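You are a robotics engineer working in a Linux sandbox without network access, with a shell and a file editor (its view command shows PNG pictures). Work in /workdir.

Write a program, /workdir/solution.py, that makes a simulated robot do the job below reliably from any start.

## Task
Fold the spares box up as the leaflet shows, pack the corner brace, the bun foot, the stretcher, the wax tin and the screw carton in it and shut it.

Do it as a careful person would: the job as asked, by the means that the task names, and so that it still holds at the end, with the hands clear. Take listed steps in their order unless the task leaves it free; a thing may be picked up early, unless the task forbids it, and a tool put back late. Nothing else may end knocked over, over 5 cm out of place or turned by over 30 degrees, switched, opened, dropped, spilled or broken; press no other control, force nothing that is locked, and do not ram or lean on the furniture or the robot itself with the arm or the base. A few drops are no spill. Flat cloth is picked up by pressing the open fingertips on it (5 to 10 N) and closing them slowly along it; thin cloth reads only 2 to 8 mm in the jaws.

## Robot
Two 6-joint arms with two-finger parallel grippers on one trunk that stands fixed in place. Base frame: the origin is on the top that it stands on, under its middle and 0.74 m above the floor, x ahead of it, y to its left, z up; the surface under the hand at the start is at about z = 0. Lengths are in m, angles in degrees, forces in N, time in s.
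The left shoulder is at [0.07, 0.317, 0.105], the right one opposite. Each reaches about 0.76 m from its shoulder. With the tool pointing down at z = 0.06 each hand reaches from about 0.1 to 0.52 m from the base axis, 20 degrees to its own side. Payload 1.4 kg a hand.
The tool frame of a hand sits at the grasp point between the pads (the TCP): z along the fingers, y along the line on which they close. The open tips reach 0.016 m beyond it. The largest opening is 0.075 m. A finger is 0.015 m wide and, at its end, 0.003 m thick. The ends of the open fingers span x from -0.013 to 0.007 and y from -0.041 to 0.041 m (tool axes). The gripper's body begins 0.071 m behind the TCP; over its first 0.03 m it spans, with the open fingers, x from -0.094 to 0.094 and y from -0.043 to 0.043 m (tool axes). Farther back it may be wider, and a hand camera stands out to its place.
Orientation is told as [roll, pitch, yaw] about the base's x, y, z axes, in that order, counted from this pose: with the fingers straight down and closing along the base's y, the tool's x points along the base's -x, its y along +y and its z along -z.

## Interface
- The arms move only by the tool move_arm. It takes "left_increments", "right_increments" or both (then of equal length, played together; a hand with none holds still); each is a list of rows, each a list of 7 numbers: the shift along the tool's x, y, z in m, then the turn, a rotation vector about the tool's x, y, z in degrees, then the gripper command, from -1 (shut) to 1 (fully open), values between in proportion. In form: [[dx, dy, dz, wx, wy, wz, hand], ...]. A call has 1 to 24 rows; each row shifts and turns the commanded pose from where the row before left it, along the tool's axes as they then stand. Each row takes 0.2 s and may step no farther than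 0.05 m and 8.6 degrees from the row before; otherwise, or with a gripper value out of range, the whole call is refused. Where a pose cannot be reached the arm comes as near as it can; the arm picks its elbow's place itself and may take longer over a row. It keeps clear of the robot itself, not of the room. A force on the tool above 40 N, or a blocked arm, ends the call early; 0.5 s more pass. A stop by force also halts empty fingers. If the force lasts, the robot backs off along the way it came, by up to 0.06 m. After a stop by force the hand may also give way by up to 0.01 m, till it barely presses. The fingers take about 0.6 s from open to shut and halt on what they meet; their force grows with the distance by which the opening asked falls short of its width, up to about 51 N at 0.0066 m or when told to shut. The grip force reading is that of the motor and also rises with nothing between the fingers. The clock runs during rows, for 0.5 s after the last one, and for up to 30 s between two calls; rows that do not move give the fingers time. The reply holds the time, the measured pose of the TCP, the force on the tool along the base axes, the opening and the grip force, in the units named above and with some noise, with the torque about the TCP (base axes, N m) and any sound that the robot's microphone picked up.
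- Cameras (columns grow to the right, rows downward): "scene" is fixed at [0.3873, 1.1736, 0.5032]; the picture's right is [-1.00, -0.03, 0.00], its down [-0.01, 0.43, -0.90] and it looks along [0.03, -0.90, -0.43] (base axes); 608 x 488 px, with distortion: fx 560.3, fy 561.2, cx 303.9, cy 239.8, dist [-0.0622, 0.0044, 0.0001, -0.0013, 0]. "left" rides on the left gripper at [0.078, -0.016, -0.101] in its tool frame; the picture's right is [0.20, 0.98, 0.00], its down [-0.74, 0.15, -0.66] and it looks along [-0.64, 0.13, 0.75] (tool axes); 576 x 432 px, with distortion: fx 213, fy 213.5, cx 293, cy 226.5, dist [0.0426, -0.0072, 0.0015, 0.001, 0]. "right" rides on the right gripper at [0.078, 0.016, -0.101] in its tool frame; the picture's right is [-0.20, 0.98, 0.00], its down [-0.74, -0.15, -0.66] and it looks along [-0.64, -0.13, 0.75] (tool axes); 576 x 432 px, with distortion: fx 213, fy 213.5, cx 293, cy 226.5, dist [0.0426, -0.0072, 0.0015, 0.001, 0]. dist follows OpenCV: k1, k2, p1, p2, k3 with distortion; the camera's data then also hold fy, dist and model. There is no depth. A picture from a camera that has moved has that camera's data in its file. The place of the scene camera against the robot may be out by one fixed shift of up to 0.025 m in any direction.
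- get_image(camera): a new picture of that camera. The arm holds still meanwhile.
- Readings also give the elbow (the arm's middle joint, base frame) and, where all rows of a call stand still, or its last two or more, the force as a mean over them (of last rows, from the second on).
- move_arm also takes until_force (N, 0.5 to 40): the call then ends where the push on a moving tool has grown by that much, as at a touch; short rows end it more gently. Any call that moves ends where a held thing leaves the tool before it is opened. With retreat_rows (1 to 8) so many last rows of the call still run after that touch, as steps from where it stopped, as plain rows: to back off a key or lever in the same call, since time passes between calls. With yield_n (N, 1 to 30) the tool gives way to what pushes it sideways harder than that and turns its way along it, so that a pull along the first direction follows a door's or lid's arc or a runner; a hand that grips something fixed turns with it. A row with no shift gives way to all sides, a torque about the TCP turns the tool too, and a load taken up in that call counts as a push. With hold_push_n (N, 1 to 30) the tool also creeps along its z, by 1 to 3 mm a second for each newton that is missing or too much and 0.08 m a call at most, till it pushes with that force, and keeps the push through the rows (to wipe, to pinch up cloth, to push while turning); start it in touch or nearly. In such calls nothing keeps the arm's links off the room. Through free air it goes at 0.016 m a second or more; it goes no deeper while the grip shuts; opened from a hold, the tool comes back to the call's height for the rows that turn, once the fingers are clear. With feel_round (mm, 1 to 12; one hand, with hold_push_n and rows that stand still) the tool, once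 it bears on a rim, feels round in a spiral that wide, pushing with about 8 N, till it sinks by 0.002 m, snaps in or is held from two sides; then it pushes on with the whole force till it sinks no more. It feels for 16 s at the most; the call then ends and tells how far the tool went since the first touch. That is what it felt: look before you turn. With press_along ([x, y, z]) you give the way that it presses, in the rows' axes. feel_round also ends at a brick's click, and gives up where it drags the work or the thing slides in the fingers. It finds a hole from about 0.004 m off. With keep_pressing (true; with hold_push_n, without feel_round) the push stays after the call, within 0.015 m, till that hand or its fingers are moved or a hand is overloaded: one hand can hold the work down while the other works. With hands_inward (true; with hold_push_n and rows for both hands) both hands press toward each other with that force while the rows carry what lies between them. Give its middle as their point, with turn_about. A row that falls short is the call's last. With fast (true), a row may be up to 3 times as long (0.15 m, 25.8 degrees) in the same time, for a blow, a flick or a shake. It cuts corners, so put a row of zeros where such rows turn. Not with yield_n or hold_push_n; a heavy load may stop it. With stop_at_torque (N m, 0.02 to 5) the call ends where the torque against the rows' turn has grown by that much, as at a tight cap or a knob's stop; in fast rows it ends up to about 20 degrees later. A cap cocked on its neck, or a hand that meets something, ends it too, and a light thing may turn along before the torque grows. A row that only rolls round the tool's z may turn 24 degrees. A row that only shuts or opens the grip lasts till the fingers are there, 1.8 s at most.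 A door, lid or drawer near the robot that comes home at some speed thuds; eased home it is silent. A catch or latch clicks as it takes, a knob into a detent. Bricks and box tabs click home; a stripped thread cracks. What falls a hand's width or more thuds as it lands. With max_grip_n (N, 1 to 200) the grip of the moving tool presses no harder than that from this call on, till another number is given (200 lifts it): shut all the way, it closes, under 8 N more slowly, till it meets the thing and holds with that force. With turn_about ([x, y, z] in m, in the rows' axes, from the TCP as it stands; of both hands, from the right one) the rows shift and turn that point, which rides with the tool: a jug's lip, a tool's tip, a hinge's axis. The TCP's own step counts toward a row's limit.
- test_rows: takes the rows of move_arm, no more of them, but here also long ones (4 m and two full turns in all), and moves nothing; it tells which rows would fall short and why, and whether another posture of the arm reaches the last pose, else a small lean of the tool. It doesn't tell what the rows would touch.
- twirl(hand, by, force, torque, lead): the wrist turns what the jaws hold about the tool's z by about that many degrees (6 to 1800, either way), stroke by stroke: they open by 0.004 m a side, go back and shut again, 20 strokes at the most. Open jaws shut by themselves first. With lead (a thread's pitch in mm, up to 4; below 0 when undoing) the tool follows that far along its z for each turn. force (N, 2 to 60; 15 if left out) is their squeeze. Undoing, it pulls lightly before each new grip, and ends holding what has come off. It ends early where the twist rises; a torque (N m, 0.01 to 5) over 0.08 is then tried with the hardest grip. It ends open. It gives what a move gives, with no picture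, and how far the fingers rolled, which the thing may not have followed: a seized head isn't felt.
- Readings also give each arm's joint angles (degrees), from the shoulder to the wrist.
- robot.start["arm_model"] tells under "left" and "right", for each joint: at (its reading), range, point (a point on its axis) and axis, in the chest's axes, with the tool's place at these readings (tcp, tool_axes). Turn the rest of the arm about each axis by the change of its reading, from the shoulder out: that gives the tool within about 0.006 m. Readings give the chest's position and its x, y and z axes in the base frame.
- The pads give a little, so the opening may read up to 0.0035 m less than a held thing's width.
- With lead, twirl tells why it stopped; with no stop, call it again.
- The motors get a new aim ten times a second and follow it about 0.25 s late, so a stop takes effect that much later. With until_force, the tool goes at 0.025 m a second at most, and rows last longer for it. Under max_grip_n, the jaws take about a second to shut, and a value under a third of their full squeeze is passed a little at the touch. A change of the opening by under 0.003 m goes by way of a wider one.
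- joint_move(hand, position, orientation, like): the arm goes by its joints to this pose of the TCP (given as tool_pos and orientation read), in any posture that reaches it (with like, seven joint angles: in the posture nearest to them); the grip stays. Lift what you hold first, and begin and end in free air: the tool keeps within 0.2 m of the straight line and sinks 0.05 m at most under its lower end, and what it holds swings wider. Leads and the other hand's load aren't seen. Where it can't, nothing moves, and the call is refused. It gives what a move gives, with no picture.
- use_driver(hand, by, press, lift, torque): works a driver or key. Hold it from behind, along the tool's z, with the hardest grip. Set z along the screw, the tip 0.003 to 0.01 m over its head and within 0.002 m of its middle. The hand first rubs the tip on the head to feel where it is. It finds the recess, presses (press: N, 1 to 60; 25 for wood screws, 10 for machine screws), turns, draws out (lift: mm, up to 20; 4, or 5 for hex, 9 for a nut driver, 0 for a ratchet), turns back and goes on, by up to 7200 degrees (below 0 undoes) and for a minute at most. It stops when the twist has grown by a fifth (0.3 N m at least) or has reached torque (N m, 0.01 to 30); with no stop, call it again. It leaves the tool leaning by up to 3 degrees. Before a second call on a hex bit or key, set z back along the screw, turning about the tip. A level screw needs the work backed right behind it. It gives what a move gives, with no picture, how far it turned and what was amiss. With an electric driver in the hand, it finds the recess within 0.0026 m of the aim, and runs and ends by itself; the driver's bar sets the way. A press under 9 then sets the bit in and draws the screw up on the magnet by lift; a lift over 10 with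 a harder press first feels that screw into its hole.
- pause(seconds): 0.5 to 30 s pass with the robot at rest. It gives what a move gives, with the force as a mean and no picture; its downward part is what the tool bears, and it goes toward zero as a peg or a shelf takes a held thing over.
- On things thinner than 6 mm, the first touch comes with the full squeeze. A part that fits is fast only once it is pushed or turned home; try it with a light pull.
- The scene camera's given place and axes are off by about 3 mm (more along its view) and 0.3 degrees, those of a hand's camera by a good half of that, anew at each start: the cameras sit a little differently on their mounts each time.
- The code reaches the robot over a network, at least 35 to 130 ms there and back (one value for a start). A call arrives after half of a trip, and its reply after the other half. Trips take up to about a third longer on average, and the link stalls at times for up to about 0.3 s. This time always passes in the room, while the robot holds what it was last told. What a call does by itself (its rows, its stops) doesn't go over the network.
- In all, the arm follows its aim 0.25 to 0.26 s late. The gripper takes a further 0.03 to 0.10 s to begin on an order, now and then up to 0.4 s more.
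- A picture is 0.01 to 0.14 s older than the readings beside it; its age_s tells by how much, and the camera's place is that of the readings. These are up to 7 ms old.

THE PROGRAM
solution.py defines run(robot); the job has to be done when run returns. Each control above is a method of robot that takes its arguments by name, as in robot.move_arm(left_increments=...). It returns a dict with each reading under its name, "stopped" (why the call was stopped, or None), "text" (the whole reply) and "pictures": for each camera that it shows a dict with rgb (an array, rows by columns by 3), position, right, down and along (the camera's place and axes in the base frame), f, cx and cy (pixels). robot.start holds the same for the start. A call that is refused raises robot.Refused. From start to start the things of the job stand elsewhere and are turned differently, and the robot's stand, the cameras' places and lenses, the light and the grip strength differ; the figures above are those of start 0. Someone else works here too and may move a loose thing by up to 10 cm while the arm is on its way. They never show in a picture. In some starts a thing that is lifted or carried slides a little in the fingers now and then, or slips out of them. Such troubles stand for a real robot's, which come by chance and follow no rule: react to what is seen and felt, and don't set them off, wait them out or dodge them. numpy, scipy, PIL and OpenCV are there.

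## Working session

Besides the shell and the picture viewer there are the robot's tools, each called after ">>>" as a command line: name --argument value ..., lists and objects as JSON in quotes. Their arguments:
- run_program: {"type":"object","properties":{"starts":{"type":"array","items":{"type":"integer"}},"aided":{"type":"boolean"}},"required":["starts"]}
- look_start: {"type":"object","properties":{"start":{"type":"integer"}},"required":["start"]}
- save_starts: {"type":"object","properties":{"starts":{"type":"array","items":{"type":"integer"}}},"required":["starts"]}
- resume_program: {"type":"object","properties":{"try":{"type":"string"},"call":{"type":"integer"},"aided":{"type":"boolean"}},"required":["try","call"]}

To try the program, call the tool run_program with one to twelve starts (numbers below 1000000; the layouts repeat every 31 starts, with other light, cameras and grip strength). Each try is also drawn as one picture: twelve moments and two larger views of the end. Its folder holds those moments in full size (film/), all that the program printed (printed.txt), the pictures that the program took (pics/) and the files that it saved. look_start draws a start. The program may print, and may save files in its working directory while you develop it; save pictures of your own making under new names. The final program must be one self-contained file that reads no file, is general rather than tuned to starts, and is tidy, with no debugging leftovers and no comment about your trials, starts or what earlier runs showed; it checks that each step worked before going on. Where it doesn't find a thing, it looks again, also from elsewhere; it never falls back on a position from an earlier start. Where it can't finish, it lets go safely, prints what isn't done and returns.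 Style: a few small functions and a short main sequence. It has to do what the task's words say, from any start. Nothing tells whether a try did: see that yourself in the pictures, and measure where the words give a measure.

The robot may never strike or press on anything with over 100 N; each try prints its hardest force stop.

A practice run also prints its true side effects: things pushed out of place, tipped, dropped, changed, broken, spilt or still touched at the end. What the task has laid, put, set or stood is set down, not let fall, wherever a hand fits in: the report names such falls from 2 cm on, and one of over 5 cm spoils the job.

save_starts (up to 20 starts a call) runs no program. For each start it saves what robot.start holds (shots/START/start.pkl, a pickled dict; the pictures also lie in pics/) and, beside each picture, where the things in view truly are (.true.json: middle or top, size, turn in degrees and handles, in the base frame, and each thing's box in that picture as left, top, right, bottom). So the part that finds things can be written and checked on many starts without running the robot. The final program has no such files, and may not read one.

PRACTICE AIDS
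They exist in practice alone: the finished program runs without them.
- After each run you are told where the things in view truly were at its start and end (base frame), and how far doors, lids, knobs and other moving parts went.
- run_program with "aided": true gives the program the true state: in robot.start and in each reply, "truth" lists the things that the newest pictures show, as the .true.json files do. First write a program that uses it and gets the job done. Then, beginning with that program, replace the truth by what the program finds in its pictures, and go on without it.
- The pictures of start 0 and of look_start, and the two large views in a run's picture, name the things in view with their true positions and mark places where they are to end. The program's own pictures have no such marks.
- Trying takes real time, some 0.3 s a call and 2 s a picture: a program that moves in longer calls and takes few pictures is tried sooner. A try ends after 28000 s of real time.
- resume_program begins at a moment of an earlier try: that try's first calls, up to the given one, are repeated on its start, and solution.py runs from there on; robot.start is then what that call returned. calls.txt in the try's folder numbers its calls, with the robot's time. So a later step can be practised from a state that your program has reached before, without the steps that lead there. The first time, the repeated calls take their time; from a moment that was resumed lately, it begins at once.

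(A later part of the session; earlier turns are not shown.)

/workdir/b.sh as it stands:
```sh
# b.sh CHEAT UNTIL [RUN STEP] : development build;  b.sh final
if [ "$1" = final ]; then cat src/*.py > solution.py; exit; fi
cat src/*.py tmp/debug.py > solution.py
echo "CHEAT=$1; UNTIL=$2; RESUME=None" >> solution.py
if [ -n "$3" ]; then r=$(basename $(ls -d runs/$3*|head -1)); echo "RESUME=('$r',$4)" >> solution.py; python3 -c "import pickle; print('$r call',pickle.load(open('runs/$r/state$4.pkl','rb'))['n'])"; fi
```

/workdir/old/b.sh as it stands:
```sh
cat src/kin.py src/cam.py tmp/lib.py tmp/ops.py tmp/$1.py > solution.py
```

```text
truly, at the end (base frame, m): tape measure middle [0.198, -0.071, 0.019], turned -49.0 degrees; spares box right side middle [0.293, 0.36, 0.027], turned to 89.5 degrees (shut 90.0, open 0.0); spares box right lid wing middle [0.297, 0.354, 0.029], turned to 93.8 degrees (shut 90.0, open 0.0); spares box wall top middle [0.423, 0.367, 0.053], turned to 82.4 degrees (shut 90.0, open 0.0); spares box right back ear middle [0.27, 0.277, 0.027], turned to 90.2 degrees (shut 90.0, open 0.0); spares box front wall middle [0.425, 0.369, 0.027], turned to 89.5 degrees (shut 90.0, open 0.0); spares box inner wall middle [0.421, 0.363, 0.028], turned to 96.7 degrees (shut 90.0, open 0.0); spares box lid middle [0.373, 0.297, 0.049], turned to 92.2 degrees (shut 90.0, open 0.0)
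truly, parts that move: spares box right back ear turns from 90 (shut) to 0 (open) degrees: 0 at the start, -16.6 to 168.4 on the way, 90.2 at the end; spares box right side turns from 90 (shut) to 0 (open) degrees: 0 at the start, 0 to 142.2 on the way, 89.5 at the end; spares box right lid wing turns from 90 (shut) to 0 (open) degrees: 0 at the start, 0 to 163.6 on the way, 93.8 at the end; spares box right front ear turns from 90 (shut) to 0 (open) degrees: -0 at the start, -16.6 to 136.1 on the way, 89.6 at the end; spares box back wall turns from 90 (shut) to 0 (open) degrees: -0 at the start, -2.8 to 90.5 on the way, 90.5 at the end; spares box lid turns from 90 (shut) to 0 (open) degrees: 0 at the start, -0.6 to 92.2 on the way, 92.2 at the end; spares box front wall turns from 90 (shut) to 0 (open) degrees: -0 at the start, -0.6 to 92 on the way, 89.5 at the end; spares box lid flap turns from 90 (shut) to 0 (open) degrees: 0 at the start, 0 to 172 on the way, 99.7 at the end
Trying again: the left arm fell short (stopped in row 3 (left hand): the force on the tool passed its limit at 40 N (the readings are from after the stop)).

start 107: the program ran to its end; ended at 1103 s after 451 calls; force stops 0; side effects: none; picture: runs/103_start107/film.png
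truly, at the start (base frame, m): spares box middle [0.28, 0.282, 0.002], turned 147.0 degrees; corner brace middle [0.629, 0.548, 0.016], turned 54.0 degrees; spares box inside top [0.279, 0.281, 0.003], turned 147.0 degrees; bun foot middle [0.563, 0.352, 0.014], turned 56.0 degrees; stretcher middle [0.38, 0.543, 0.011], turned 132.0 degrees; wax tin middle [0.404, -0.233, 0.011], turned -46.0 degrees; screw carton middle [0.179, -0.224, 0.013], turned 120.0 degrees; spares box right front ear middle [0.234, 0.444, 0.002], turned to -0.0 degrees (shut 90.0, open 0.0); spares box right side middle [0.174, 0.352, 0.002], turned to 0.0 degrees (shut 90.0, open 0.0); tape measure middle [0.128, -0.141, 0.019], turned -49.0 degrees; spares box inner wall middle [0.371, 0.422, 0.002], turned to -0.0 degrees (shut 90.0, open 0.0); spares box wall top middle [0.356, 0.399, 0.002], turned to -0.0 degrees (shut 90.0, open 0.0); spares box front wall middle [0.34, 0.374, 0.002], turned to -0.0 degrees (shut 90.0, open 0.0); spares box right back ear middle [0.114, 0.26, 0.002], turned to 0.0 degrees (shut 90.0, open 0.0); spares box left lid wing middle [0.259, 0.036, 0.002], turned to 0.0 degrees (shut 90.0, open 0.0); spares box lid flap middle [0.109, 0.019, 0.002], turned to 0.0 degrees (shut 90.0, open 0.0)
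truly, at the end (base frame, m): spares box middle [0.381, 0.271, 0.002], turned 135.0 degrees; corner brace middle [0.629, 0.548, 0.016], turned 54.0 degrees; spares box inside top [0.38, 0.27, 0.003], turned 135.0 degrees; bun foot middle [0.521, 0.479, 0.014], turned 76.0 degrees; stretcher middle [0.41, 0.584, 0.011], turned 16.0 degrees; wax tin middle [0.404, -0.233, 0.011], turned -46.0 degrees; screw carton middle [0.179, -0.224, 0.013], turned 120.0 degrees; tape measure middle [0.128, -0.141, 0.019], turned -49.0 degrees; spares box left lid wing middle [0.308, 0.035, 0.002], turned to 0.8 degrees (shut 90.0, open 0.0); leaflet middle [0.496, 0.055, 0.133], turned -131.0 degrees; spares box lid flap middle [0.158, 0.051, 0.002], turned to 0.6 degrees (shut 90.0, open 0.0); spares box right side middle [0.308, 0.346, 0.027], turned to 82.7 degrees (shut 90.0, open 0.0); spares box right front ear middle [0.388, 0.385, 0.031], turned to 81.6 degrees (shut 90.0, open 0.0); spares box lid middle [0.229, 0.121, 0.002], turned to 0.0 degrees (shut 90.0, open 0.0); spares box left back ear middle [0.377, 0.161, 0.03], turned to 90.0 degrees (shut 90.0, open 0.0); spares box right back ear middle [0.27, 0.269, 0.03], turned to 90.4 degrees (shut 90.0, open 0.0)
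truly, parts that move: spares box right front ear turns from 90 (shut) to 0 (open) degrees: -0 at the start, -17.1 to 136 on the way, 81.6 at the end; spares box right side turns from 90 (shut) to 0 (open) degrees: 0 at the start, 0 to 142.4 on the way, 82.7 at the end; spares box inner wall turns from 90 (shut) to 0 (open) degrees: -0 at the start, -0 to 122.9 on the way, 72.4 at the end; spares box wall top turns from 90 (shut) to 0 (open) degrees: -0 at the start, -2.2 to 70.3 on the way, 39.3 at the end; spares box front wall turns from 90 (shut) to 0 (open) degrees: -0 at the start, -0.5 to 91 on the way, 51.4 at the end; spares box right back ear turns from 90 (shut) to 0 (open) degrees: 0 at the start, -17.1 to 166.4 on the way, 90.4 at the end; spares box left lid wing turns from 90 (shut) to 0 (open) degrees: 0 at the start, 0 to 1.2 on the way, 0.8 at the end; spares box lid flap turns from 90 (shut) to 0 (open) degrees: 0 at the start, 0 to 0.6 on the way, 0.6 at the end
Trying again: the left arm fell short (out of reach).
Trying again: the left arm fell short (stopped in row 4 (left hand): the arm was blocked).
Trying again: the inner wall didn't roll in.
Trying again: the inner wall didn't roll in.
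Trying again: the inner wall didn't roll in.
Trying again: the inner wall didn't roll in.
Trying again: the inner wall didn't roll in.
Trying again: the inner wall didn't roll in.
Stopped because the inner wall didn't roll in. Not done: lock the front wall, pack the corner brace, pack the bun foot, pack the stretcher, pack the wax tin, pack the screw carton, bring the lid into reach, fold the left wing, fold the right wing, fold the flap, bring the box back, shut the lid.

start 108: the program ran to its end; ended at 1451 s after 584 calls; force stops 0; side effects: none; picture: runs/103_start108/film.png
truly, at the start (base frame, m): spares box middle [0.333, 0.366, 0.002], turned 154.0 degrees; corner brace middle [0.617, 0.5, 0.016], turned -49.0 degrees; spares box inside top [0.332, 0.364, 0.003], turned 154.0 degrees; bun foot middle [0.583, 0.408, 0.014], turned 30.0 degrees; stretcher middle [0.548, 0.682, 0.011], turned -18.0 degrees; wax tin middle [0.346, -0.122, 0.011], turned -17.0 degrees; screw carton middle [0.142, -0.221, 0.013], turned 114.0 degrees; spares box right front ear middle [0.265, 0.52, 0.002], turned to -0.0 degrees (shut 90.0, open 0.0); spares box right side middle [0.218, 0.421, 0.002], turned to 0.0 degrees (shut 90.0, open 0.0); spares box right back ear middle [0.171, 0.322, 0.002], turned to 0.0 degrees (shut 90.0, open 0.0); tape measure middle [0.198, -0.071, 0.019], turned -49.0 degrees; spares box front wall middle [0.38, 0.465, 0.002], turned to -0.0 degrees (shut 90.0, open 0.0); spares box wall top middle [0.392, 0.491, 0.002], turned to -0.0 degrees (shut 90.0, open 0.0); spares box inner wall middle [0.405, 0.517, 0.002], turned to -0.0 degrees (shut 90.0, open 0.0); spares box back wall middle [0.285, 0.267, 0.002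], turned to -0.0 degrees (shut 90.0, open 0.0); spares box right lid wing middle [0.133, 0.22, 0.002], turned to 0.0 degrees (shut 90.0, open 0.0)
truly, at the end (base frame, m): spares box middle [0.376, 0.305, 0.002], turned 144.0 degrees; tape measure middle [0.198, -0.071, 0.019], turned -49.0 degrees; spares box right side middle [0.294, 0.364, 0.027], turned to 89.5 degrees (shut 90.0, open 0.0); spares box right lid wing middle [0.297, 0.359, 0.029], turned to 92.0 degrees (shut 90.0, open 0.0); spares box wall top middle [0.424, 0.371, 0.053], turned to 82.3 degrees (shut 90.0, open 0.0); spares box right back ear middle [0.27, 0.282, 0.027], turned to 90.1 degrees (shut 90.0, open 0.0); spares box front wall middle [0.426, 0.373, 0.027], turned to 89.5 degrees (shut 90.0, open 0.0); spares box inner wall middle [0.422, 0.368, 0.028], turned to 96.8 degrees (shut 90.0, open 0.0); spares box lid middle [0.374, 0.301, 0.049], turned to 92.3 degrees (shut 90.0, open 0.0)
truly, parts that move: spares box right front ear turns from 90 (shut) to 0 (open) degrees: -0 at the start, -4.9 to 136.2 on the way, 89.6 at the end; spares box right side turns from 90 (shut) to 0 (open) degrees: 0 at the start, 0 to 136.9 on the way, 89.5 at the end; spares box right back ear turns from 90 (shut) to 0 (open) degrees: 0 at the start, -4.8 to 167.4 on the way, 90.1 at the end; spares box front wall turns from 90 (shut) to 0 (open) degrees: -0 at the start, -0.2 to 91.7 on the way, 89.5 at the end; spares box wall top turns from 90 (shut) to 0 (open) degrees: -0 at the start, -1.9 to 88.9 on the way, 82.3 at the end; spares box inner wall turns from 90 (shut) to 0 (open) degrees: -0 at the start, -0.1 to 122.6 on the way, 96.8 at the end; spares box back wall turns from 90 (shut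) to 0 (open) degrees: -0 at the start, -3.7 to 90.5 on the way, 90.5 at the end; spares box right lid wing turns from 90 (shut) to 0 (open) degrees: 0 at the start, 0 to 161.1 on the way, 92 at the end
Trying again: the corner brace has moved.
Trying again: the right arm fell short (out of reach).
Trying again: the flap stands at only 94 degrees.

start 109: the program ran to its end; ended at 1057 s after 417 calls; force stops 0; side effects: none; picture: runs/103_start109/film.png
truly, at the start (base frame, m): spares box middle [0.327, 0.323, 0.002], turned 136.0 degrees; corner brace middle [0.432, 0.62, 0.016], turned 57.0 degrees; spares box inside top [0.326, 0.322, 0.003], turned 136.0 degrees; bun foot middle [0.573, 0.447, 0.014], turned -69.0 degrees; stretcher middle [0.664, 0.566, 0.011], turned 175.0 degrees; wax tin middle [0.131, -0.165, 0.011], turned 68.0 degrees; screw carton middle [0.336, -0.186, 0.013], turned 56.0 degrees; spares box right side middle [0.236, 0.412, 0.002], turned to 0.0 degrees (shut 90.0, open 0.0); spares box right front ear middle [0.313, 0.49, 0.002], turned to -0.0 degrees (shut 90.0, open 0.0); spares box right back ear middle [0.16, 0.333, 0.002], turned to 0.0 degrees (shut 90.0, open 0.0); tape measure middle [0.198, -0.071, 0.019], turned -49.0 degrees; spares box front wall middle [0.404, 0.401, 0.002], turned to -0.0 degrees (shut 90.0, open 0.0); spares box wall top middle [0.424, 0.422, 0.002], turned to -0.0 degrees (shut 90.0, open 0.0); spares box right lid wing middle [0.091, 0.249, 0.002], turned to 0.0 degrees (shut 90.0, open 0.0); spares box inner wall middle [0.444, 0.442, 0.002], turned to -0.0 degrees (shut 90.0, open 0.0); spares box back wall middle [0.25, 0.244, 0.002], turned to -0.0 degrees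 (shut 90.0, open 0.0)
truly, at the end (base frame, m): spares box middle [0.346, 0.268, 0.002], turned 130.0 degrees; corner brace middle [0.432, 0.62, 0.016], turned 57.0 degrees; spares box inside top [0.344, 0.267, 0.003], turned 130.0 degrees; bun foot middle [0.573, 0.447, 0.014], turned -69.0 degrees; stretcher middle [0.664, 0.566, 0.011], turned 175.0 degrees; wax tin middle [0.131, -0.165, 0.011], turned 68.0 degrees; screw carton middle [0.336, -0.186, 0.013], turned 56.0 degrees; tape measure middle [0.198, -0.071, 0.019], turned -49.0 degrees; spares box left lid wing middle [0.256, 0.038, 0.002], turned to 0.2 degrees (shut 90.0, open 0.0); spares box right side middle [0.278, 0.348, 0.027], turned to 81.5 degrees (shut 90.0, open 0.0); spares box right front ear middle [0.361, 0.381, 0.031], turned to 80.9 degrees (shut 90.0, open 0.0); spares box lid flap middle [0.106, 0.064, 0.002], turned to 0.2 degrees (shut 90.0, open 0.0); spares box right back ear middle [0.235, 0.274, 0.031], turned to 90.6 degrees (shut 90.0, open 0.0); spares box left back ear middle [0.334, 0.157, 0.031], turned to 89.4 degrees (shut 90.0, open 0.0); spares box lid middle [0.183, 0.129, 0.002], turned to 0.0 degrees (shut 90.0, open 0.0); spares box inner wall middle [0.416, 0.328, 0.056], turned to 70.7 degrees (shut 90.0, open 0.0)
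truly, parts that move: spares box right side turns from 90 (shut) to 0 (open) degrees: 0 at the start, 0 to 138.8 on the way, 81.5 at the end; spares box right front ear turns from 90 (shut) to 0 (open) degrees: -0 at the start, -8.9 to 135.9 on the way, 80.9 at the end; spares box right back ear turns from 90 (shut) to 0 (open) degrees: 0 at the start, -8.9 to 168 on the way, 90.6 at the end; spares box front wall turns from 90 (shut) to 0 (open) degrees: -0 at the start, -0.9 to 91.1 on the way, 51.2 at the end; spares box wall top turns from 90 (shut) to 0 (open) degrees: -0 at the start, -2.2 to 70.4 on the way, 39.4 at the end; spares box right lid wing turns from 90 (shut) to 0 (open) degrees: 0 at the start, 0 to 0.3 on the way, 0.2 at the end; spares box inner wall turns from 90 (shut) to 0 (open) degrees: -0 at the start, -0 to 122 on the way, 70.7 at the end; spares box back wall turns from 90 (shut) to 0 (open) degrees: -0 at the start, -3.8 to 6.6 on the way, -0 at the end
Trying again: the tabs didn't click into their slots.
Trying again: the inner wall didn't roll in.
Trying again: the inner wall didn't roll in.
Trying again: the inner wall didn't roll in.
Trying again: the inner wall didn't roll in.
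Trying again: the inner wall didn't roll in.
Trying again: the inner wall didn't roll in.
Stopped because the inner wall didn't roll in. Not done: lock the front wall, pack the corner brace, pack the bun foot, pack the stretcher, pack the wax tin, pack the screw carton, bring the lid into reach, fold the left wing, fold the right wing, fold the flap, bring the box back, shut the lid.

start 110: the program ran to its end; ended at 1300 s after 518 calls; force stops 0; side effects: none; picture: runs/103_start110/film.png
truly, at the start (base frame, m): spares box middle [0.316, 0.387, 0.002], turned 118.0 degrees; corner brace middle [0.635, 0.512, 0.016], turned 155.0 degrees; spares box inside top [0.315, 0.386, 0.003], turned 118.0 degrees; bun foot middle [0.658, 0.348, 0.014], turned -59.0 degrees; stretcher middle [0.565, 0.669, 0.011], turned 160.0 degrees; wax tin middle [0.27, -0.276, 0.011], turned -60.0 degrees; screw carton middle [0.366, -0.165, 0.013], turned 22.0 degrees; spares box right side middle [0.258, 0.5, 0.002], turned to 0.0 degrees (shut 90.0, open 0.0); spares box right back ear middle [0.161, 0.449, 0.002], turned to 0.0 degrees (shut 90.0, open 0.0); spares box right front ear middle [0.355, 0.55, 0.002], turned to -0.0 degrees (shut 90.0, open 0.0); tape measure middle [0.198, -0.071, 0.019], turned -49.0 degrees; spares box right lid wing middle [0.07, 0.39, 0.002], turned to 0.0 degrees (shut 90.0, open 0.0); spares box back wall middle [0.219, 0.336, 0.002], turned to -0.0 degrees (shut 90.0, open 0.0); spares box front wall middle [0.414, 0.438, 0.002], turned to -0.0 degrees (shut 90.0, open 0.0); spares box wall top middle [0.439, 0.451, 0.002], turned to -0.0 degrees (shut 90.0, open 0.0); spares box inner wall middle [0.465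, 0.464, 0.002], turned to -0.0 degrees (shut 90.0, open 0.0)
truly, at the end (base frame, m): tape measure middle [0.198, -0.071, 0.019], turned -49.0 degrees; spares box right side middle [0.313, 0.363, 0.027], turned to 89.5 degrees (shut 90.0, open 0.0); spares box right lid wing middle [0.316, 0.358, 0.029], turned to 90.6 degrees (shut 90.0, open 0.0); spares box wall top middle [0.443, 0.368, 0.053], turned to 81.9 degrees (shut 90.0, open 0.0); spares box right back ear middle [0.288, 0.281, 0.027], turned to 90.2 degrees (shut 90.0, open 0.0); spares box front wall middle [0.445, 0.371, 0.027], turned to 89.5 degrees (shut 90.0, open 0.0); spares box inner wall middle [0.441, 0.365, 0.028], turned to 97.2 degrees (shut 90.0, open 0.0); spares box lid middle [0.392, 0.299, 0.049], turned to 92.1 degrees (shut 90.0, open 0.0); leaflet middle [0.569, 0.06, 0.133], turned -134.0 degrees
truly, parts that move: spares box right side turns from 90 (shut) to 0 (open) degrees: 0 at the start, 0 to 137.7 on the way, 89.5 at the end; spares box right back ear turns from 90 (shut) to 0 (open) degrees: 0 at the start, -6.3 to 166.3 on the way, 90.2 at the end; spares box right front ear turns from 90 (shut) to 0 (open) degrees: -0 at the start, -6.3 to 136.4 on the way, 89.6 at the end; spares box right lid wing turns from 90 (shut) to 0 (open) degrees: 0 at the start, 0 to 158.5 on the way, 90.6 at the end; spares box back wall turns from 90 (shut) to 0 (open) degrees: -0 at the start, -3.1 to 90.5 on the way, 90.5 at the end; spares box front wall turns from 90 (shut) to 0 (open) degrees: -0 at the start, -0.7 to 92 on the way, 89.5 at the end; spares box wall top turns from 90 (shut) to 0 (open) degrees: -0 at the start, -1 to 88.1 on the way, 81.9 at the end; spares box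 inner wall turns from 90 (shut) to 0 (open) degrees: -0 at the start, -0.2 to 123.3 on the way, 97.2 at the end

start 111: the program ran to its end; ended at 1402 s after 570 calls; force stops 0; side effects: none; picture: runs/103_start111/film.png
truly, at the start (base frame, m): spares box middle [0.293, 0.255, 0.002], turned 134.0 degrees; corner brace middle [0.356, 0.546, 0.016], turned 57.0 degrees; spares box inside top [0.292, 0.254, 0.003], turned 134.0 degrees; bun foot middle [0.495, 0.421, 0.014], turned -61.0 degrees; stretcher middle [0.56, 0.609, 0.011], turned 98.0 degrees; wax tin middle [0.33, -0.241, 0.011], turned 82.0 degrees; screw carton middle [0.256, -0.14, 0.013], turned -50.0 degrees; spares box right front ear middle [0.285, 0.423, 0.002], turned to -0.0 degrees (shut 90.0, open 0.0); spares box right side middle [0.205, 0.347, 0.002], turned to 0.0 degrees (shut 90.0, open 0.0); tape measure middle [0.128, -0.141, 0.019], turned -49.0 degrees; spares box right back ear middle [0.126, 0.271, 0.002], turned to 0.0 degrees (shut 90.0, open 0.0); leaflet middle [0.494, -0.009, 0.133], turned -138.0 degrees; spares box left lid wing middle [0.217, 0.02, 0.002], turned to 0.0 degrees (shut 90.0, open 0.0); spares box front wall middle [0.372, 0.331, 0.002], turned to -0.0 degrees (shut 90.0, open 0.0); spares box wall top middle [0.393, 0.351, 0.002], turned to -0.0 degrees (shut 90.0, open 0.0); spares box inner wall middle [0.414, 0.371, 0.002], turned to -0.0 degrees (shut 90.0, open 0.0)
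truly, at the end (base frame, m): spares box middle [0.375, 0.31, 0.002], turned 145.0 degrees; tape measure middle [0.128, -0.141, 0.019], turned -49.0 degrees; leaflet middle [0.494, -0.009, 0.133], turned -138.0 degrees; spares box right side middle [0.291, 0.368, 0.027], turned to 89.5 degrees (shut 90.0, open 0.0); spares box right lid wing middle [0.295, 0.363, 0.029], turned to 93.7 degrees (shut 90.0, open 0.0); spares box wall top middle [0.421, 0.377, 0.053], turned to 83.2 degrees (shut 90.0, open 0.0); spares box right back ear middle [0.269, 0.286, 0.027], turned to 90.5 degrees (shut 90.0, open 0.0); spares box front wall middle [0.423, 0.379, 0.027], turned to 89.5 degrees (shut 90.0, open 0.0); spares box inner wall middle [0.419, 0.373, 0.028], turned to 95.9 degrees (shut 90.0, open 0.0); spares box lid middle [0.372, 0.306, 0.049], turned to 92.2 degrees (shut 90.0, open 0.0)
truly, parts that move: spares box right front ear turns from 90 (shut) to 0 (open) degrees: -0 at the start, -15.7 to 136.1 on the way, 89.6 at the end; spares box right side turns from 90 (shut) to 0 (open) degrees: 0 at the start, 0 to 141.9 on the way, 89.5 at the end; spares box right back ear turns from 90 (shut) to 0 (open) degrees: 0 at the start, -15.6 to 167.1 on the way, 90.5 at the end; spares box left lid wing turns from 90 (shut) to 0 (open) degrees: 0 at the start, 0 to 113.2 on the way, 87.9 at the end; spares box front wall turns from 90 (shut) to 0 (open) degrees: -0 at the start, -0.5 to 90.9 on the way, 89.5 at the end; spares box wall top turns from 90 (shut) to 0 (open) degrees: -0 at the start, -1.9 to 89 on the way, 83.2 at the end; spares box inner wall turns from 90 (shut) to 0 (open) degrees: -0 at the start, -0.1 to 122.6 on the way, 95.9 at the end; spares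 box back wall turns from 90 (shut) to 0 (open) degrees: -0 at the start, -2.7 to 90.5 on the way, 90.5 at the end
Trying again: the screw carton isn't gripped right.
```

```bash
cd /workdir; ls runs/103_start107 runs/103_start107/film; ls runs/103_start107/pics | tail -50 | tr '\n' ' '; sed -n 235,290p runs/103_start107/calls.txt | cut -c1-200
```

```text
runs/103_start107:
calls.txt
film
film.png
pics
printed.txt
solution.py

runs/103_start107/film:
00_0s.png
01_33s.png
02_69s.png
03_111s.png
04_180s.png
05_256s.png
06_356s.png
07_498s.png
08_688s.png
09_821s.png
10_967s.png
11_1103s.png
293_left.json 293_left.png 332_left.json 332_left.png 334_right.json 334_right.png 339_left.json 339_left.png 367_left.json 367_left.png 370_right.json 370_right.png 374_left.json 374_left.png 387_left.json 387_left.png 390_right.json 390_right.png 394_left.json 394_left.png 407_left.json 407_left.png 410_right.json 410_right.png 414_left.json 414_left.png 427_left.json 427_left.png 430_right.json 430_right.png 434_left.json 434_left.png 447_left.json 447_left.png 450_right.json 450_right.png 454_left.json 454_left.png 467_left.json 467_left.png 469_right.json 469_right.png 474_left.json 474_left.png 487_left.json 487_left.png 489_right.json 489_right.png 493_left.json 493_left.png 235 543.4 s move_arm
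236 549.2 s move_arm
237 549.3 s get_image
238 551.3 s move_arm
239 552.4 s move_arm
240 557.9 s move_arm
241 561.5 s move_arm
242 565.5 s move_arm
243 566.5 s move_arm
244 567.6 s move_arm
245 571.1 s move_arm
246 571.2 s get_image
247 575.1 s move_arm
248 579.6 s move_arm
249 585.6 s move_arm
250 585.7 s get_image
251 587.5 s move_arm
252 589.2 s move_arm
253 590.4 s move_arm
254 594.2 s move_arm
255 598.2 s move_arm
256 601.4 s move_arm
257 602.6 s move_arm
258 604.4 s move_arm
259 608.4 s move_arm
260 611.6 s move_arm
261 612.7 s move_arm
262 614.6 s move_arm
263 618.6 s move_arm
264 621.8 s move_arm
265 623.0 s move_arm
266 624.8 s move_arm
267 628.8 s move_arm
268 632.3 s move_arm
269 633.5 s move_arm
270 635.6 s move_arm
271 640.0 s move_arm
272 643.0 s move_arm
273 644.1 s move_arm
274 646.3 s move_arm
275 650.5 s move_arm
276 653.5 s move_arm
277 654.7 s move_arm
278 656.5 s move_arm
279 661.9 s move_arm
280 662.7 s move_arm
281 668.3 s move_arm
282 671.4 s move_arm
283 672.3 s move_arm
284 673.7 s move_arm
285 676.4 s move_arm
286 676.4 s get_image
287 681.7 s move_arm
288 681.8 s get_image
289 683.3 s move_arm
290 686.0 s move_arm
```

View /workdir/runs/103_start107/film.png

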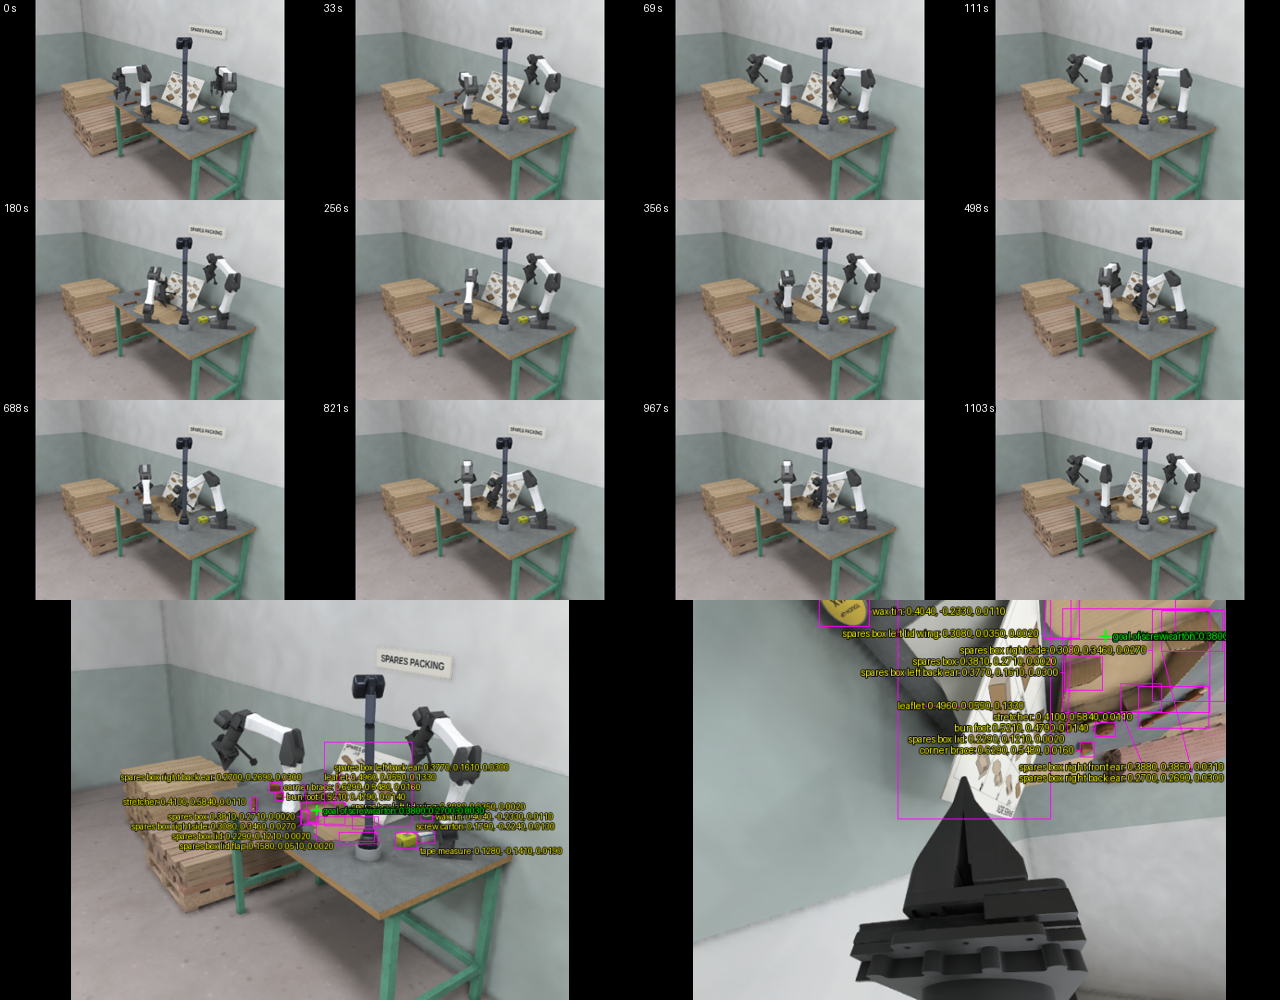

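```bash
cd /workdir && ls runs/103_start107/pics | grep png | tail -32 | tr '\n' ' '; echo; ls runs/103_start109/pics | grep png | tail -28 | tr '\n' ' '; cat tmp/lg.py; cat tmp/off.py | head -50; sed -n 286,345p runs/103_start107/calls.txt | awk '{printf "%s:%s%s ",$1,$2,($4=="get_image"?"I":"")}'; echo; sed -n 240,320p runs/103_start109/calls.txt | awk '{printf "%s:%s%s ",$1,$2,($4=="get_image"?"I":"")}'
```

```text
254_left.png 258_right.png 262_left.png 272_left.png 275_right.png 279_left.png 289_left.png 293_left.png 332_left.png 334_right.png 339_left.png 367_left.png 370_right.png 374_left.png 387_left.png 390_right.png 394_left.png 407_left.png 410_right.png 414_left.png 427_left.png 430_right.png 434_left.png 447_left.png 450_right.png 454_left.png 467_left.png 469_right.png 474_left.png 487_left.png 489_right.png 493_left.png 
228_right.png 233_left.png 243_left.png 248_left.png 274_left.png 276_right.png 280_left.png 327_left.png 330_right.png 334_left.png 348_left.png 350_right.png 354_left.png 368_left.png 370_right.png 374_left.png 388_left.png 391_right.png 395_left.png 409_left.png 411_right.png 415_left.png 429_left.png 431_right.png 435_left.png 449_left.png 451_right.png 455_left.png "lg.py RUN a b [crease..]: calls in the true box frame"
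exec(open('/workdir/tmp/off.py').read())
np.set_printoptions(precision=0)
r=sys.argv[1]; L,err=pickle.load(open(rundir(r)+'/log.pkl','rb')); j=mkjob(pickle.load(open(sorted(glob.glob(rundir(r)+'/state*'),key=lambda f:int(f.split('state')[1][:-4]))[-1],'rb'))); a=j.arms; TR={}
f=lambda x:' '.join('%d'%round(v) for v in np.ravel(x))
for n,st,step,rep,hs in L:
    TR.update({t['name']:t for t in rep.get('truth',[])})
    if not int(sys.argv[2])<=n<=int(sys.argv[3]): continue
    a.reply=rep; h=hs[0]; B=j.W@tpose(TR,'spares box'); T=inv(B)@a.pose(h); S=inv(B)@step[h][0]; A=tangles({t['name']:t for t in rep.get('truth',[])})
    print(n,'/'.join(st[-2:]),h[0],'cmd',f(place(S)),'is',f(place(T)),'drot',f(rotation(inv(S)@T)),'w',f([step[h][1],a.width(h)]),'F',f(np.array(rep[h+'_contact_force'])@B[:3,:3]),'box',f(spot_of(B)),*[A.get(c) for c in sys.argv[4:] if c[0]!='-'],*(['q',f(a.angles(h))] if '-q' in sys.argv else []))
    if '-t' in sys.argv: print(*[l for l in rep['text'].split('\n') if 'reach' in l])
"offline helpers: load the program and the views of a run"
import glob,pickle,sys
exec(''.join(open(f).read() for f in sorted(glob.glob('/workdir/src/*.py'))))
np.set_printoptions(suppress=True,precision=2,linewidth=200)
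TN={'left lid wing':'left wing','right lid wing':'right wing','lid flap':'flap'}
def rundir(r):
    a,_,b=str(r).partition('.'); return sorted(glob.glob(f'/workdir/runs/{int(a):03d}_start{b or "*"}'))[0]
def mkjob(S):
    STAND.update(S.get('stand',{h:shift(*f) for h,f in FOOT.items()})); job=Job.__new__(Job); vars(job).update(S['job'])
    for k,c in(('arms',Arms),('scene',Scene),('eyes',Eyes)):
        o=c.__new__(c); vars(o).update(S[k]); setattr(job,k,o)
    vars(job).setdefault('fallen',{}); vars(job).setdefault('creased',{n for n,a in job.scene.angles.items() if a>35}); vars(job.arms).setdefault('refused',{h:[] for h in FOOT}); job.arms.step={h:Step(*s) for h,s in job.arms.step.items()}; job.truth=S['truth']; job.fresh=S['fresh']; job.n=S['n']; job.W=S.get('W',shift())
    return job
def loadstate(r,k): return mkjob(pickle.load(open(rundir(r)+f'/state{k}.pkl','rb')))
class Canned:
    def __init__(s,c,p): s.r={'pictures':{c:p}}
    def get_image(s,camera): return s.r
def rawviews(r):
    f=open(rundir(r)+'/views.pkl','rb')
    while True:
        try: yield pickle.load(f)
        except EOFError: return
def loadviews(r,pick=lambda n,stack:True):
    out=[]
    for c,p,S,stack in rawviews(r):
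        if not pick(S['n'],stack): continue
        p['rgb']=cv2.imdecode(p['rgb'],1); job=mkjob(S); job.eyes.robot=Canned(c,p); v=job.eyes.picture(job,c); v.job=job; v.rgb=p['rgb']; v.stack=stack; v.n=S['n']; v.raw=p; out.append(v)
    return out
def tpose(truth,n): t=truth[n]; return flat(*np.multiply(t['centre'][:2],1000),t['yaw']+180*(n=='spares box'))
def tangles(truth): return {TN.get(n[11:],n[11:]):t['now'] for n,t in truth.items() if 'now' in t}
def xyh(T): return vector(T[0,3],T[1,3],heading(T))
def draw(v,pts=(),mask=True,k=1):
    im=cv2.resize(v.rgb[...,::-1].copy(),None,fx=k,fy=k,interpolation=cv2.INTER_CUBIC)
    if mask:
        cs,_=cv2.findContours(np.uint8(cv2.resize(v.shown,None,fx=k,fy=k)<.5),cv2.RETR_LIST,cv2.CHAIN_APPROX_NONE); cv2.drawContours(im,cs,-1,(255,0,255),1)
    for P,col in zip(pts,[(0,255,0),(0,0,255),(255,0,0),(0,255,255)]*5):
        for u in v.project(P)[0]: cv2.circle(im,(int(round((u[0]+.5)*k-.5)),int(round((u[1]+.5)*k-.5))),1,col,-1)
    cv2.putText(im,str(v.n),(5,18),0,.6,(0,0,255),2)
    return im
def sheet(ims,cols=3,f='/workdir/tmp/a.png',w=576):
    ims=[cv2.resize(i,(w,w*3//4),interpolation=cv2.INTER_AREA) for i in ims]; ims+=[ims[0]*0]*(-len(ims)%cols)
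    cv2.imwrite(f,np.vstack([np.hstack(ims[i:i+cols]) for i in range(0,len(ims),cols)]))
BN=['f%d'%i for i in range(12)]+['rail']*6+['mot','mot','stick','cam']+['arm%d'%i for i in range(8)]
def why(job,hand,step,ign=('box','bench',*SPARES),other=None):
    q=joints(hand,step.pose); out={}
    for tag,qq in(('',q),('ff',q+give(hand,q,step.load))):
        c=balls(hand,qq,step.width); F=links(hand,qq); n=len(HAND_BALLS)
        l=3*np.minimum(qq-JOINT_RANGE[0],JOINT_RANGE[1]-qq); out[f'{tag}j{l.argmin()}']=l.min()
        D={'col':to_segment(c[:n],*apply(STAND[hand],[0*Z,105*Z]))-65-RADII[:n],'up':to_segment(c[:n],place(F[1]),place(F[2]))-52-RADII[:n],'mast':to_mast(as_read(hand,c))-RADII-6}
        if not tag:
286:676.4I 287:681.7 288:681.8I 289:683.3 290:686.0 291:688.0 292:688.1I 293:690.1 294:695.5 295:699.5 296:702.0 297:704.5 298:706.5 299:708.5 300:710.5 301:712.5 302:714.5 303:716.5 304:718.5 305:721.0 306:723.5 307:727.1 308:732.5 309:733.5 310:734.8 311:736.4 312:738.2 313:739.2 314:742.2 315:743.2 316:746.6 317:750.5 318:756.7 319:756.8I 320:769.5 321:769.5I 322:771.2 323:773.9 324:779.3 325:779.3I 326:781.4 327:786.9 328:789.1 329:791.0 330:792.6 331:794.2 332:795.2 333:797.2 334:798.0 335:801.6 336:805.7 337:807.8 338:807.9I 339:821.0 340:821.1I 341:822.8 342:825.4 343:828.0 344:828.1I 345:830.1 
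240:584.2I 241:586.2 242:591.7 243:595.7 244:597.7 245:600.2 246:602.4 247:604.4 248:606.4 249:608.4 250:610.4 251:612.4 252:614.4 253:616.4 254:618.9 255:620.1 256:623.7 257:629.1 258:630.0 259:633.0 260:635.8 261:639.4 262:644.9 263:645.9 264:648.9 265:651.7 266:655.3 267:660.7 268:661.7 269:664.6 270:667.4 271:671.0 272:676.4 273:677.4 274:680.4 275:683.7 276:685.3 277:686.9 278:687.9 279:690.9 280:691.7 281:695.3 282:699.4 283:703.5 284:703.5I 285:716.0 286:716.2I 287:717.9 288:720.5 289:724.2 290:724.2I 291:726.4 292:731.9 293:734.1 294:736.1 295:737.7 296:739.3 297:740.3 298:742.3 299:743.3 300:747.0 301:751.4 302:754.0 303:754.0I 304:767.0 305:767.0I 306:768.8 307:771.4 308:773.3 309:773.4I 310:775.5 311:781.0 312:783.2 313:785.2 314:786.8 315:788.4 316:789.4 317:791.4 318:792.2 319:795.8 320:799.9 
```

```bash
cd /workdir && sh b.sh 0 10
```

```text
(no output)
```

>>> run_program --starts '[107,109]' --aided true

```text
start 107: the program ran to its end; ended at 751 s after 309 calls; force stops 0; side effects: none; picture: runs/104_start107/film.png
truly, at the start (base frame, m): spares box middle [0.28, 0.282, 0.002], turned 147.0 degrees; corner brace middle [0.629, 0.548, 0.016], turned 54.0 degrees; spares box inside top [0.279, 0.281, 0.003], turned 147.0 degrees; bun foot middle [0.563, 0.352, 0.014], turned 56.0 degrees; stretcher middle [0.38, 0.543, 0.011], turned 132.0 degrees; wax tin middle [0.404, -0.233, 0.011], turned -46.0 degrees; screw carton middle [0.179, -0.224, 0.013], turned 120.0 degrees; spares box right front ear middle [0.234, 0.444, 0.002], turned to -0.0 degrees (shut 90.0, open 0.0); spares box right side middle [0.174, 0.352, 0.002], turned to 0.0 degrees (shut 90.0, open 0.0); tape measure middle [0.128, -0.141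, 0.019], turned -49.0 degrees; spares box inner wall middle [0.371, 0.422, 0.002], turned to -0.0 degrees (shut 90.0, open 0.0); spares box wall top middle [0.356, 0.399, 0.002], turned to -0.0 degrees (shut 90.0, open 0.0); spares box front wall middle [0.34, 0.374, 0.002], turned to -0.0 degrees (shut 90.0, open 0.0); spares box right back ear middle [0.114, 0.26, 0.002], turned to 0.0 degrees (shut 90.0, open 0.0); spares box left lid wing middle [0.259, 0.036, 0.002], turned to 0.0 degrees (shut 90.0, open 0.0); spares box lid flap middle [0.109, 0.019, 0.002], turned to 0.0 degrees (shut 90.0, open 0.0)
truly, at the end (base frame, m): spares box middle [0.357, 0.287, 0.002], turned 138.0 degrees; corner brace middle [0.629, 0.548, 0.016], turned 54.0 degrees; spares box inside top [0.356, 0.286, 0.003], turned 138.0 degrees; bun foot middle [0.52, 0.479, 0.014], turned 46.0 degrees; stretcher middle [0.41, 0.584, 0.011], turned 16.0 degrees; wax tin middle [0.404, -0.233, 0.011], turned -46.0 degrees; screw carton middle [0.179, -0.224, 0.013], turned 120.0 degrees; spares box wall top middle [0.412, 0.347, 0.053], turned to 87.2 degrees (shut 90.0, open 0.0); spares box right side middle [0.282, 0.355, 0.027], turned to 89.2 degrees (shut 90.0, open 0.0); spares box right back ear middle [0.249, 0.277, 0.028], turned to 90.3 degrees (shut 90.0, open 0.0); spares box inner wall middle [0.409, 0.344, 0.028], turned to 92.0 degrees (shut 90.0, open 0.0); spares box front wall middle [0.414, 0.349, 0.027], turned to 89.4 degrees (shut 90.0, open 0.0); spares box right front ear middle [0.358, 0.396, 0.027], turned to 89.6 degrees (shut 90.0, open 0.0); spares box left back ear middle [0.357, 0.178, 0.028], turned to 89.4 degrees (shut 90.0, open 0.0); spares box left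 side middle [0.432, 0.218, 0.027], turned to 89.2 degrees (shut 90.0, open 0.0); spares box back wall middle [0.283, 0.206, 0.002], turned to -0.7 degrees (shut 90.0, open 0.0)
truly, parts that move: spares box right front ear turns from 90 (shut) to 0 (open) degrees: -0 at the start, -17 to 136.4 on the way, 89.6 at the end; spares box right side turns from 90 (shut) to 0 (open) degrees: 0 at the start, 0 to 142.4 on the way, 89.2 at the end; spares box inner wall turns from 90 (shut) to 0 (open) degrees: -0 at the start, -0 to 122.9 on the way, 92 at the end; spares box wall top turns from 90 (shut) to 0 (open) degrees: -0 at the start, -2.1 to 89.3 on the way, 87.2 at the end; spares box front wall turns from 90 (shut) to 0 (open) degrees: -0 at the start, -0.8 to 90.9 on the way, 89.4 at the end; spares box right back ear turns from 90 (shut) to 0 (open) degrees: 0 at the start, -16.9 to 168.2 on the way, 90.3 at the end; spares box left lid wing turns from 90 (shut) to 0 (open) degrees: 0 at the start, 0 to 0.2 on the way, 0.2 at the end; spares box lid flap turns from 90 (shut) to 0 (open) degrees: 0 at the start, 0 to 0.2 on the way, 0.2 at the end
|0@0 |1@65 (35,-10,180) LS=83 |2@101 pick BF:l s0 l0 w51 pick STR:l s0 l0 w19 CARRY[271. 197.   3.]->[268. 195.   4.] |3@146 (35,22,0) RS=82 |4@180 ((30,-245,125,25),25,(-90,0)) LFE=78 |5@196 ((30,-245,125,25),0,(90,0)) RFE=78 |6@207 ((50,-262,100,35),0,(-90,0)) LBE=90 |7@223 ((50,-262,135,35),25,(90,0)) RBE=93 |8@239 (0,12,0) IW=50 |9@279 ((30,-245,125,25),) !304 ['heard: click, click']
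FW=87 DONE 309 751.4 cpu67

start 109: the program ran to its end; ended at 695 s after 273 calls; force stops 0; side effects: none; picture: runs/104_start109/film.png
truly, at the start (base frame, m): spares box middle [0.327, 0.323, 0.002], turned 136.0 degrees; corner brace middle [0.432, 0.62, 0.016], turned 57.0 degrees; spares box inside top [0.326, 0.322, 0.003], turned 136.0 degrees; bun foot middle [0.573, 0.447, 0.014], turned -69.0 degrees; stretcher middle [0.664, 0.566, 0.011], turned 175.0 degrees; wax tin middle [0.131, -0.165, 0.011], turned 68.0 degrees; screw carton middle [0.336, -0.186, 0.013], turned 56.0 degrees; spares box right side middle [0.236, 0.412, 0.002], turned to 0.0 degrees (shut 90.0, open 0.0); spares box right front ear middle [0.313, 0.49, 0.002], turned to -0.0 degrees (shut 90.0, open 0.0); spares box right back ear middle [0.16, 0.333, 0.002], turned to 0.0 degrees (shut 90.0, open 0.0); tape measure middle [0.198, -0.071, 0.019], turned -49.0 degrees; spares box front wall middle [0.404, 0.401, 0.002], turned to -0.0 degrees (shut 90.0, open 0.0); spares box wall top middle [0.424, 0.422, 0.002], turned to -0.0 degrees (shut 90.0, open 0.0); spares box right lid wing middle [0.091, 0.249, 0.002], turned to 0.0 degrees (shut 90.0, open 0.0); spares box inner wall middle [0.444, 0.442, 0.002], turned to -0.0 degrees (shut 90.0, open 0.0); spares box back wall middle [0.25, 0.244, 0.002], turned to -0.0 degrees (shut 90.0, open 0.0)
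truly, at the end (base frame, m): spares box middle [0.349, 0.264, 0.002], turned 131.0 degrees; corner brace middle [0.432, 0.62, 0.016], turned 57.0 degrees; spares box inside top [0.348, 0.263, 0.003], turned 131.0 degrees; bun foot middle [0.573, 0.447, 0.014], turned -69.0 degrees; stretcher middle [0.664, 0.566, 0.011], turned 175.0 degrees; wax tin middle [0.131, -0.165, 0.011], turned 68.0 degrees; screw carton middle [0.336, -0.186, 0.013], turned 56.0 degrees; spares box wall top middle [0.41, 0.318, 0.053], turned to 88.2 degrees (shut 90.0, open 0.0); spares box right side middle [0.282, 0.341, 0.027], turned to 89.2 degrees (shut 90.0, open 0.0); spares box right front ear middle [0.362, 0.372, 0.027], turned to 89.6 degrees (shut 90.0, open 0.0); spares box inner wall middle [0.408, 0.315, 0.028], turned to 91.0 degrees (shut 90.0, open 0.0); spares box front wall middle [0.413, 0.32, 0.027], turned to 89.4 degrees (shut 90.0, open 0.0); spares box right back ear middle [0.24, 0.266, 0.028], turned to 90.0 degrees (shut 90.0, open 0.0); spares box left back ear middle [0.337, 0.155, 0.028], turned to 89.2 degrees (shut 90.0, open 0.0); spares box left side middle [0.417, 0.188, 0.027], turned to 89.2 degrees (shut 90.0, open 0.0); spares box back wall middle [0.267, 0.192, 0.002], turned to -0.1 degrees (shut 90.0, open 0.0)
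truly, parts that move: spares box right side turns from 90 (shut) to 0 (open) degrees: 0 at the start, 0 to 140.5 on the way, 89.2 at the end; spares box right front ear turns from 90 (shut) to 0 (open) degrees: -0 at the start, -12.6 to 136.2 on the way, 89.6 at the end; spares box right back ear turns from 90 (shut) to 0 (open) degrees: 0 at the start, -12.5 to 167.7 on the way, 90 at the end; spares box front wall turns from 90 (shut) to 0 (open) degrees: -0 at the start, -0.8 to 91.1 on the way, 89.4 at the end; spares box wall top turns from 90 (shut) to 0 (open) degrees: -0 at the start, -2 to 89.4 on the way, 88.2 at the end; spares box right lid wing turns from 90 (shut) to 0 (open) degrees: 0 at the start, 0 to 0.2 on the way, 0.2 at the end; spares box inner wall turns from 90 (shut) to 0 (open) degrees: -0 at the start, -0 to 122.4 on the way, 91 at the end; spares box back wall turns from 90 (shut) to 0 (open) degrees: -0 at the start, -2.7 to 6.4 on the way, -0.1 at the end
|0@0 |1@64 (35,0,180) LS=79 |2@96 CARRY[262. 183.  -0.]->[258. 184.  -0.] |3@105 (35,12,0) RS=82 |4@135 ((30,-245,125,25),25,(-90,10)) LFE=79 |5@151 ((30,-245,125,25),0,(90,0)) RFE=78/None |6@162 ((50,-262,100,35),0,(-90,0)) LBE=91 |7@178 CARRY[284. 180.  -3.]->[281. 181.  -3.] ((50,-262,100,35),25,(90,0)) RBE=91 |8@204 (0,12,0) IW=51 |9@232 ((30,-245,125,25),) !268 ['heard: click, click']
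FW=87 DONE 273 695.3 cpu84
```

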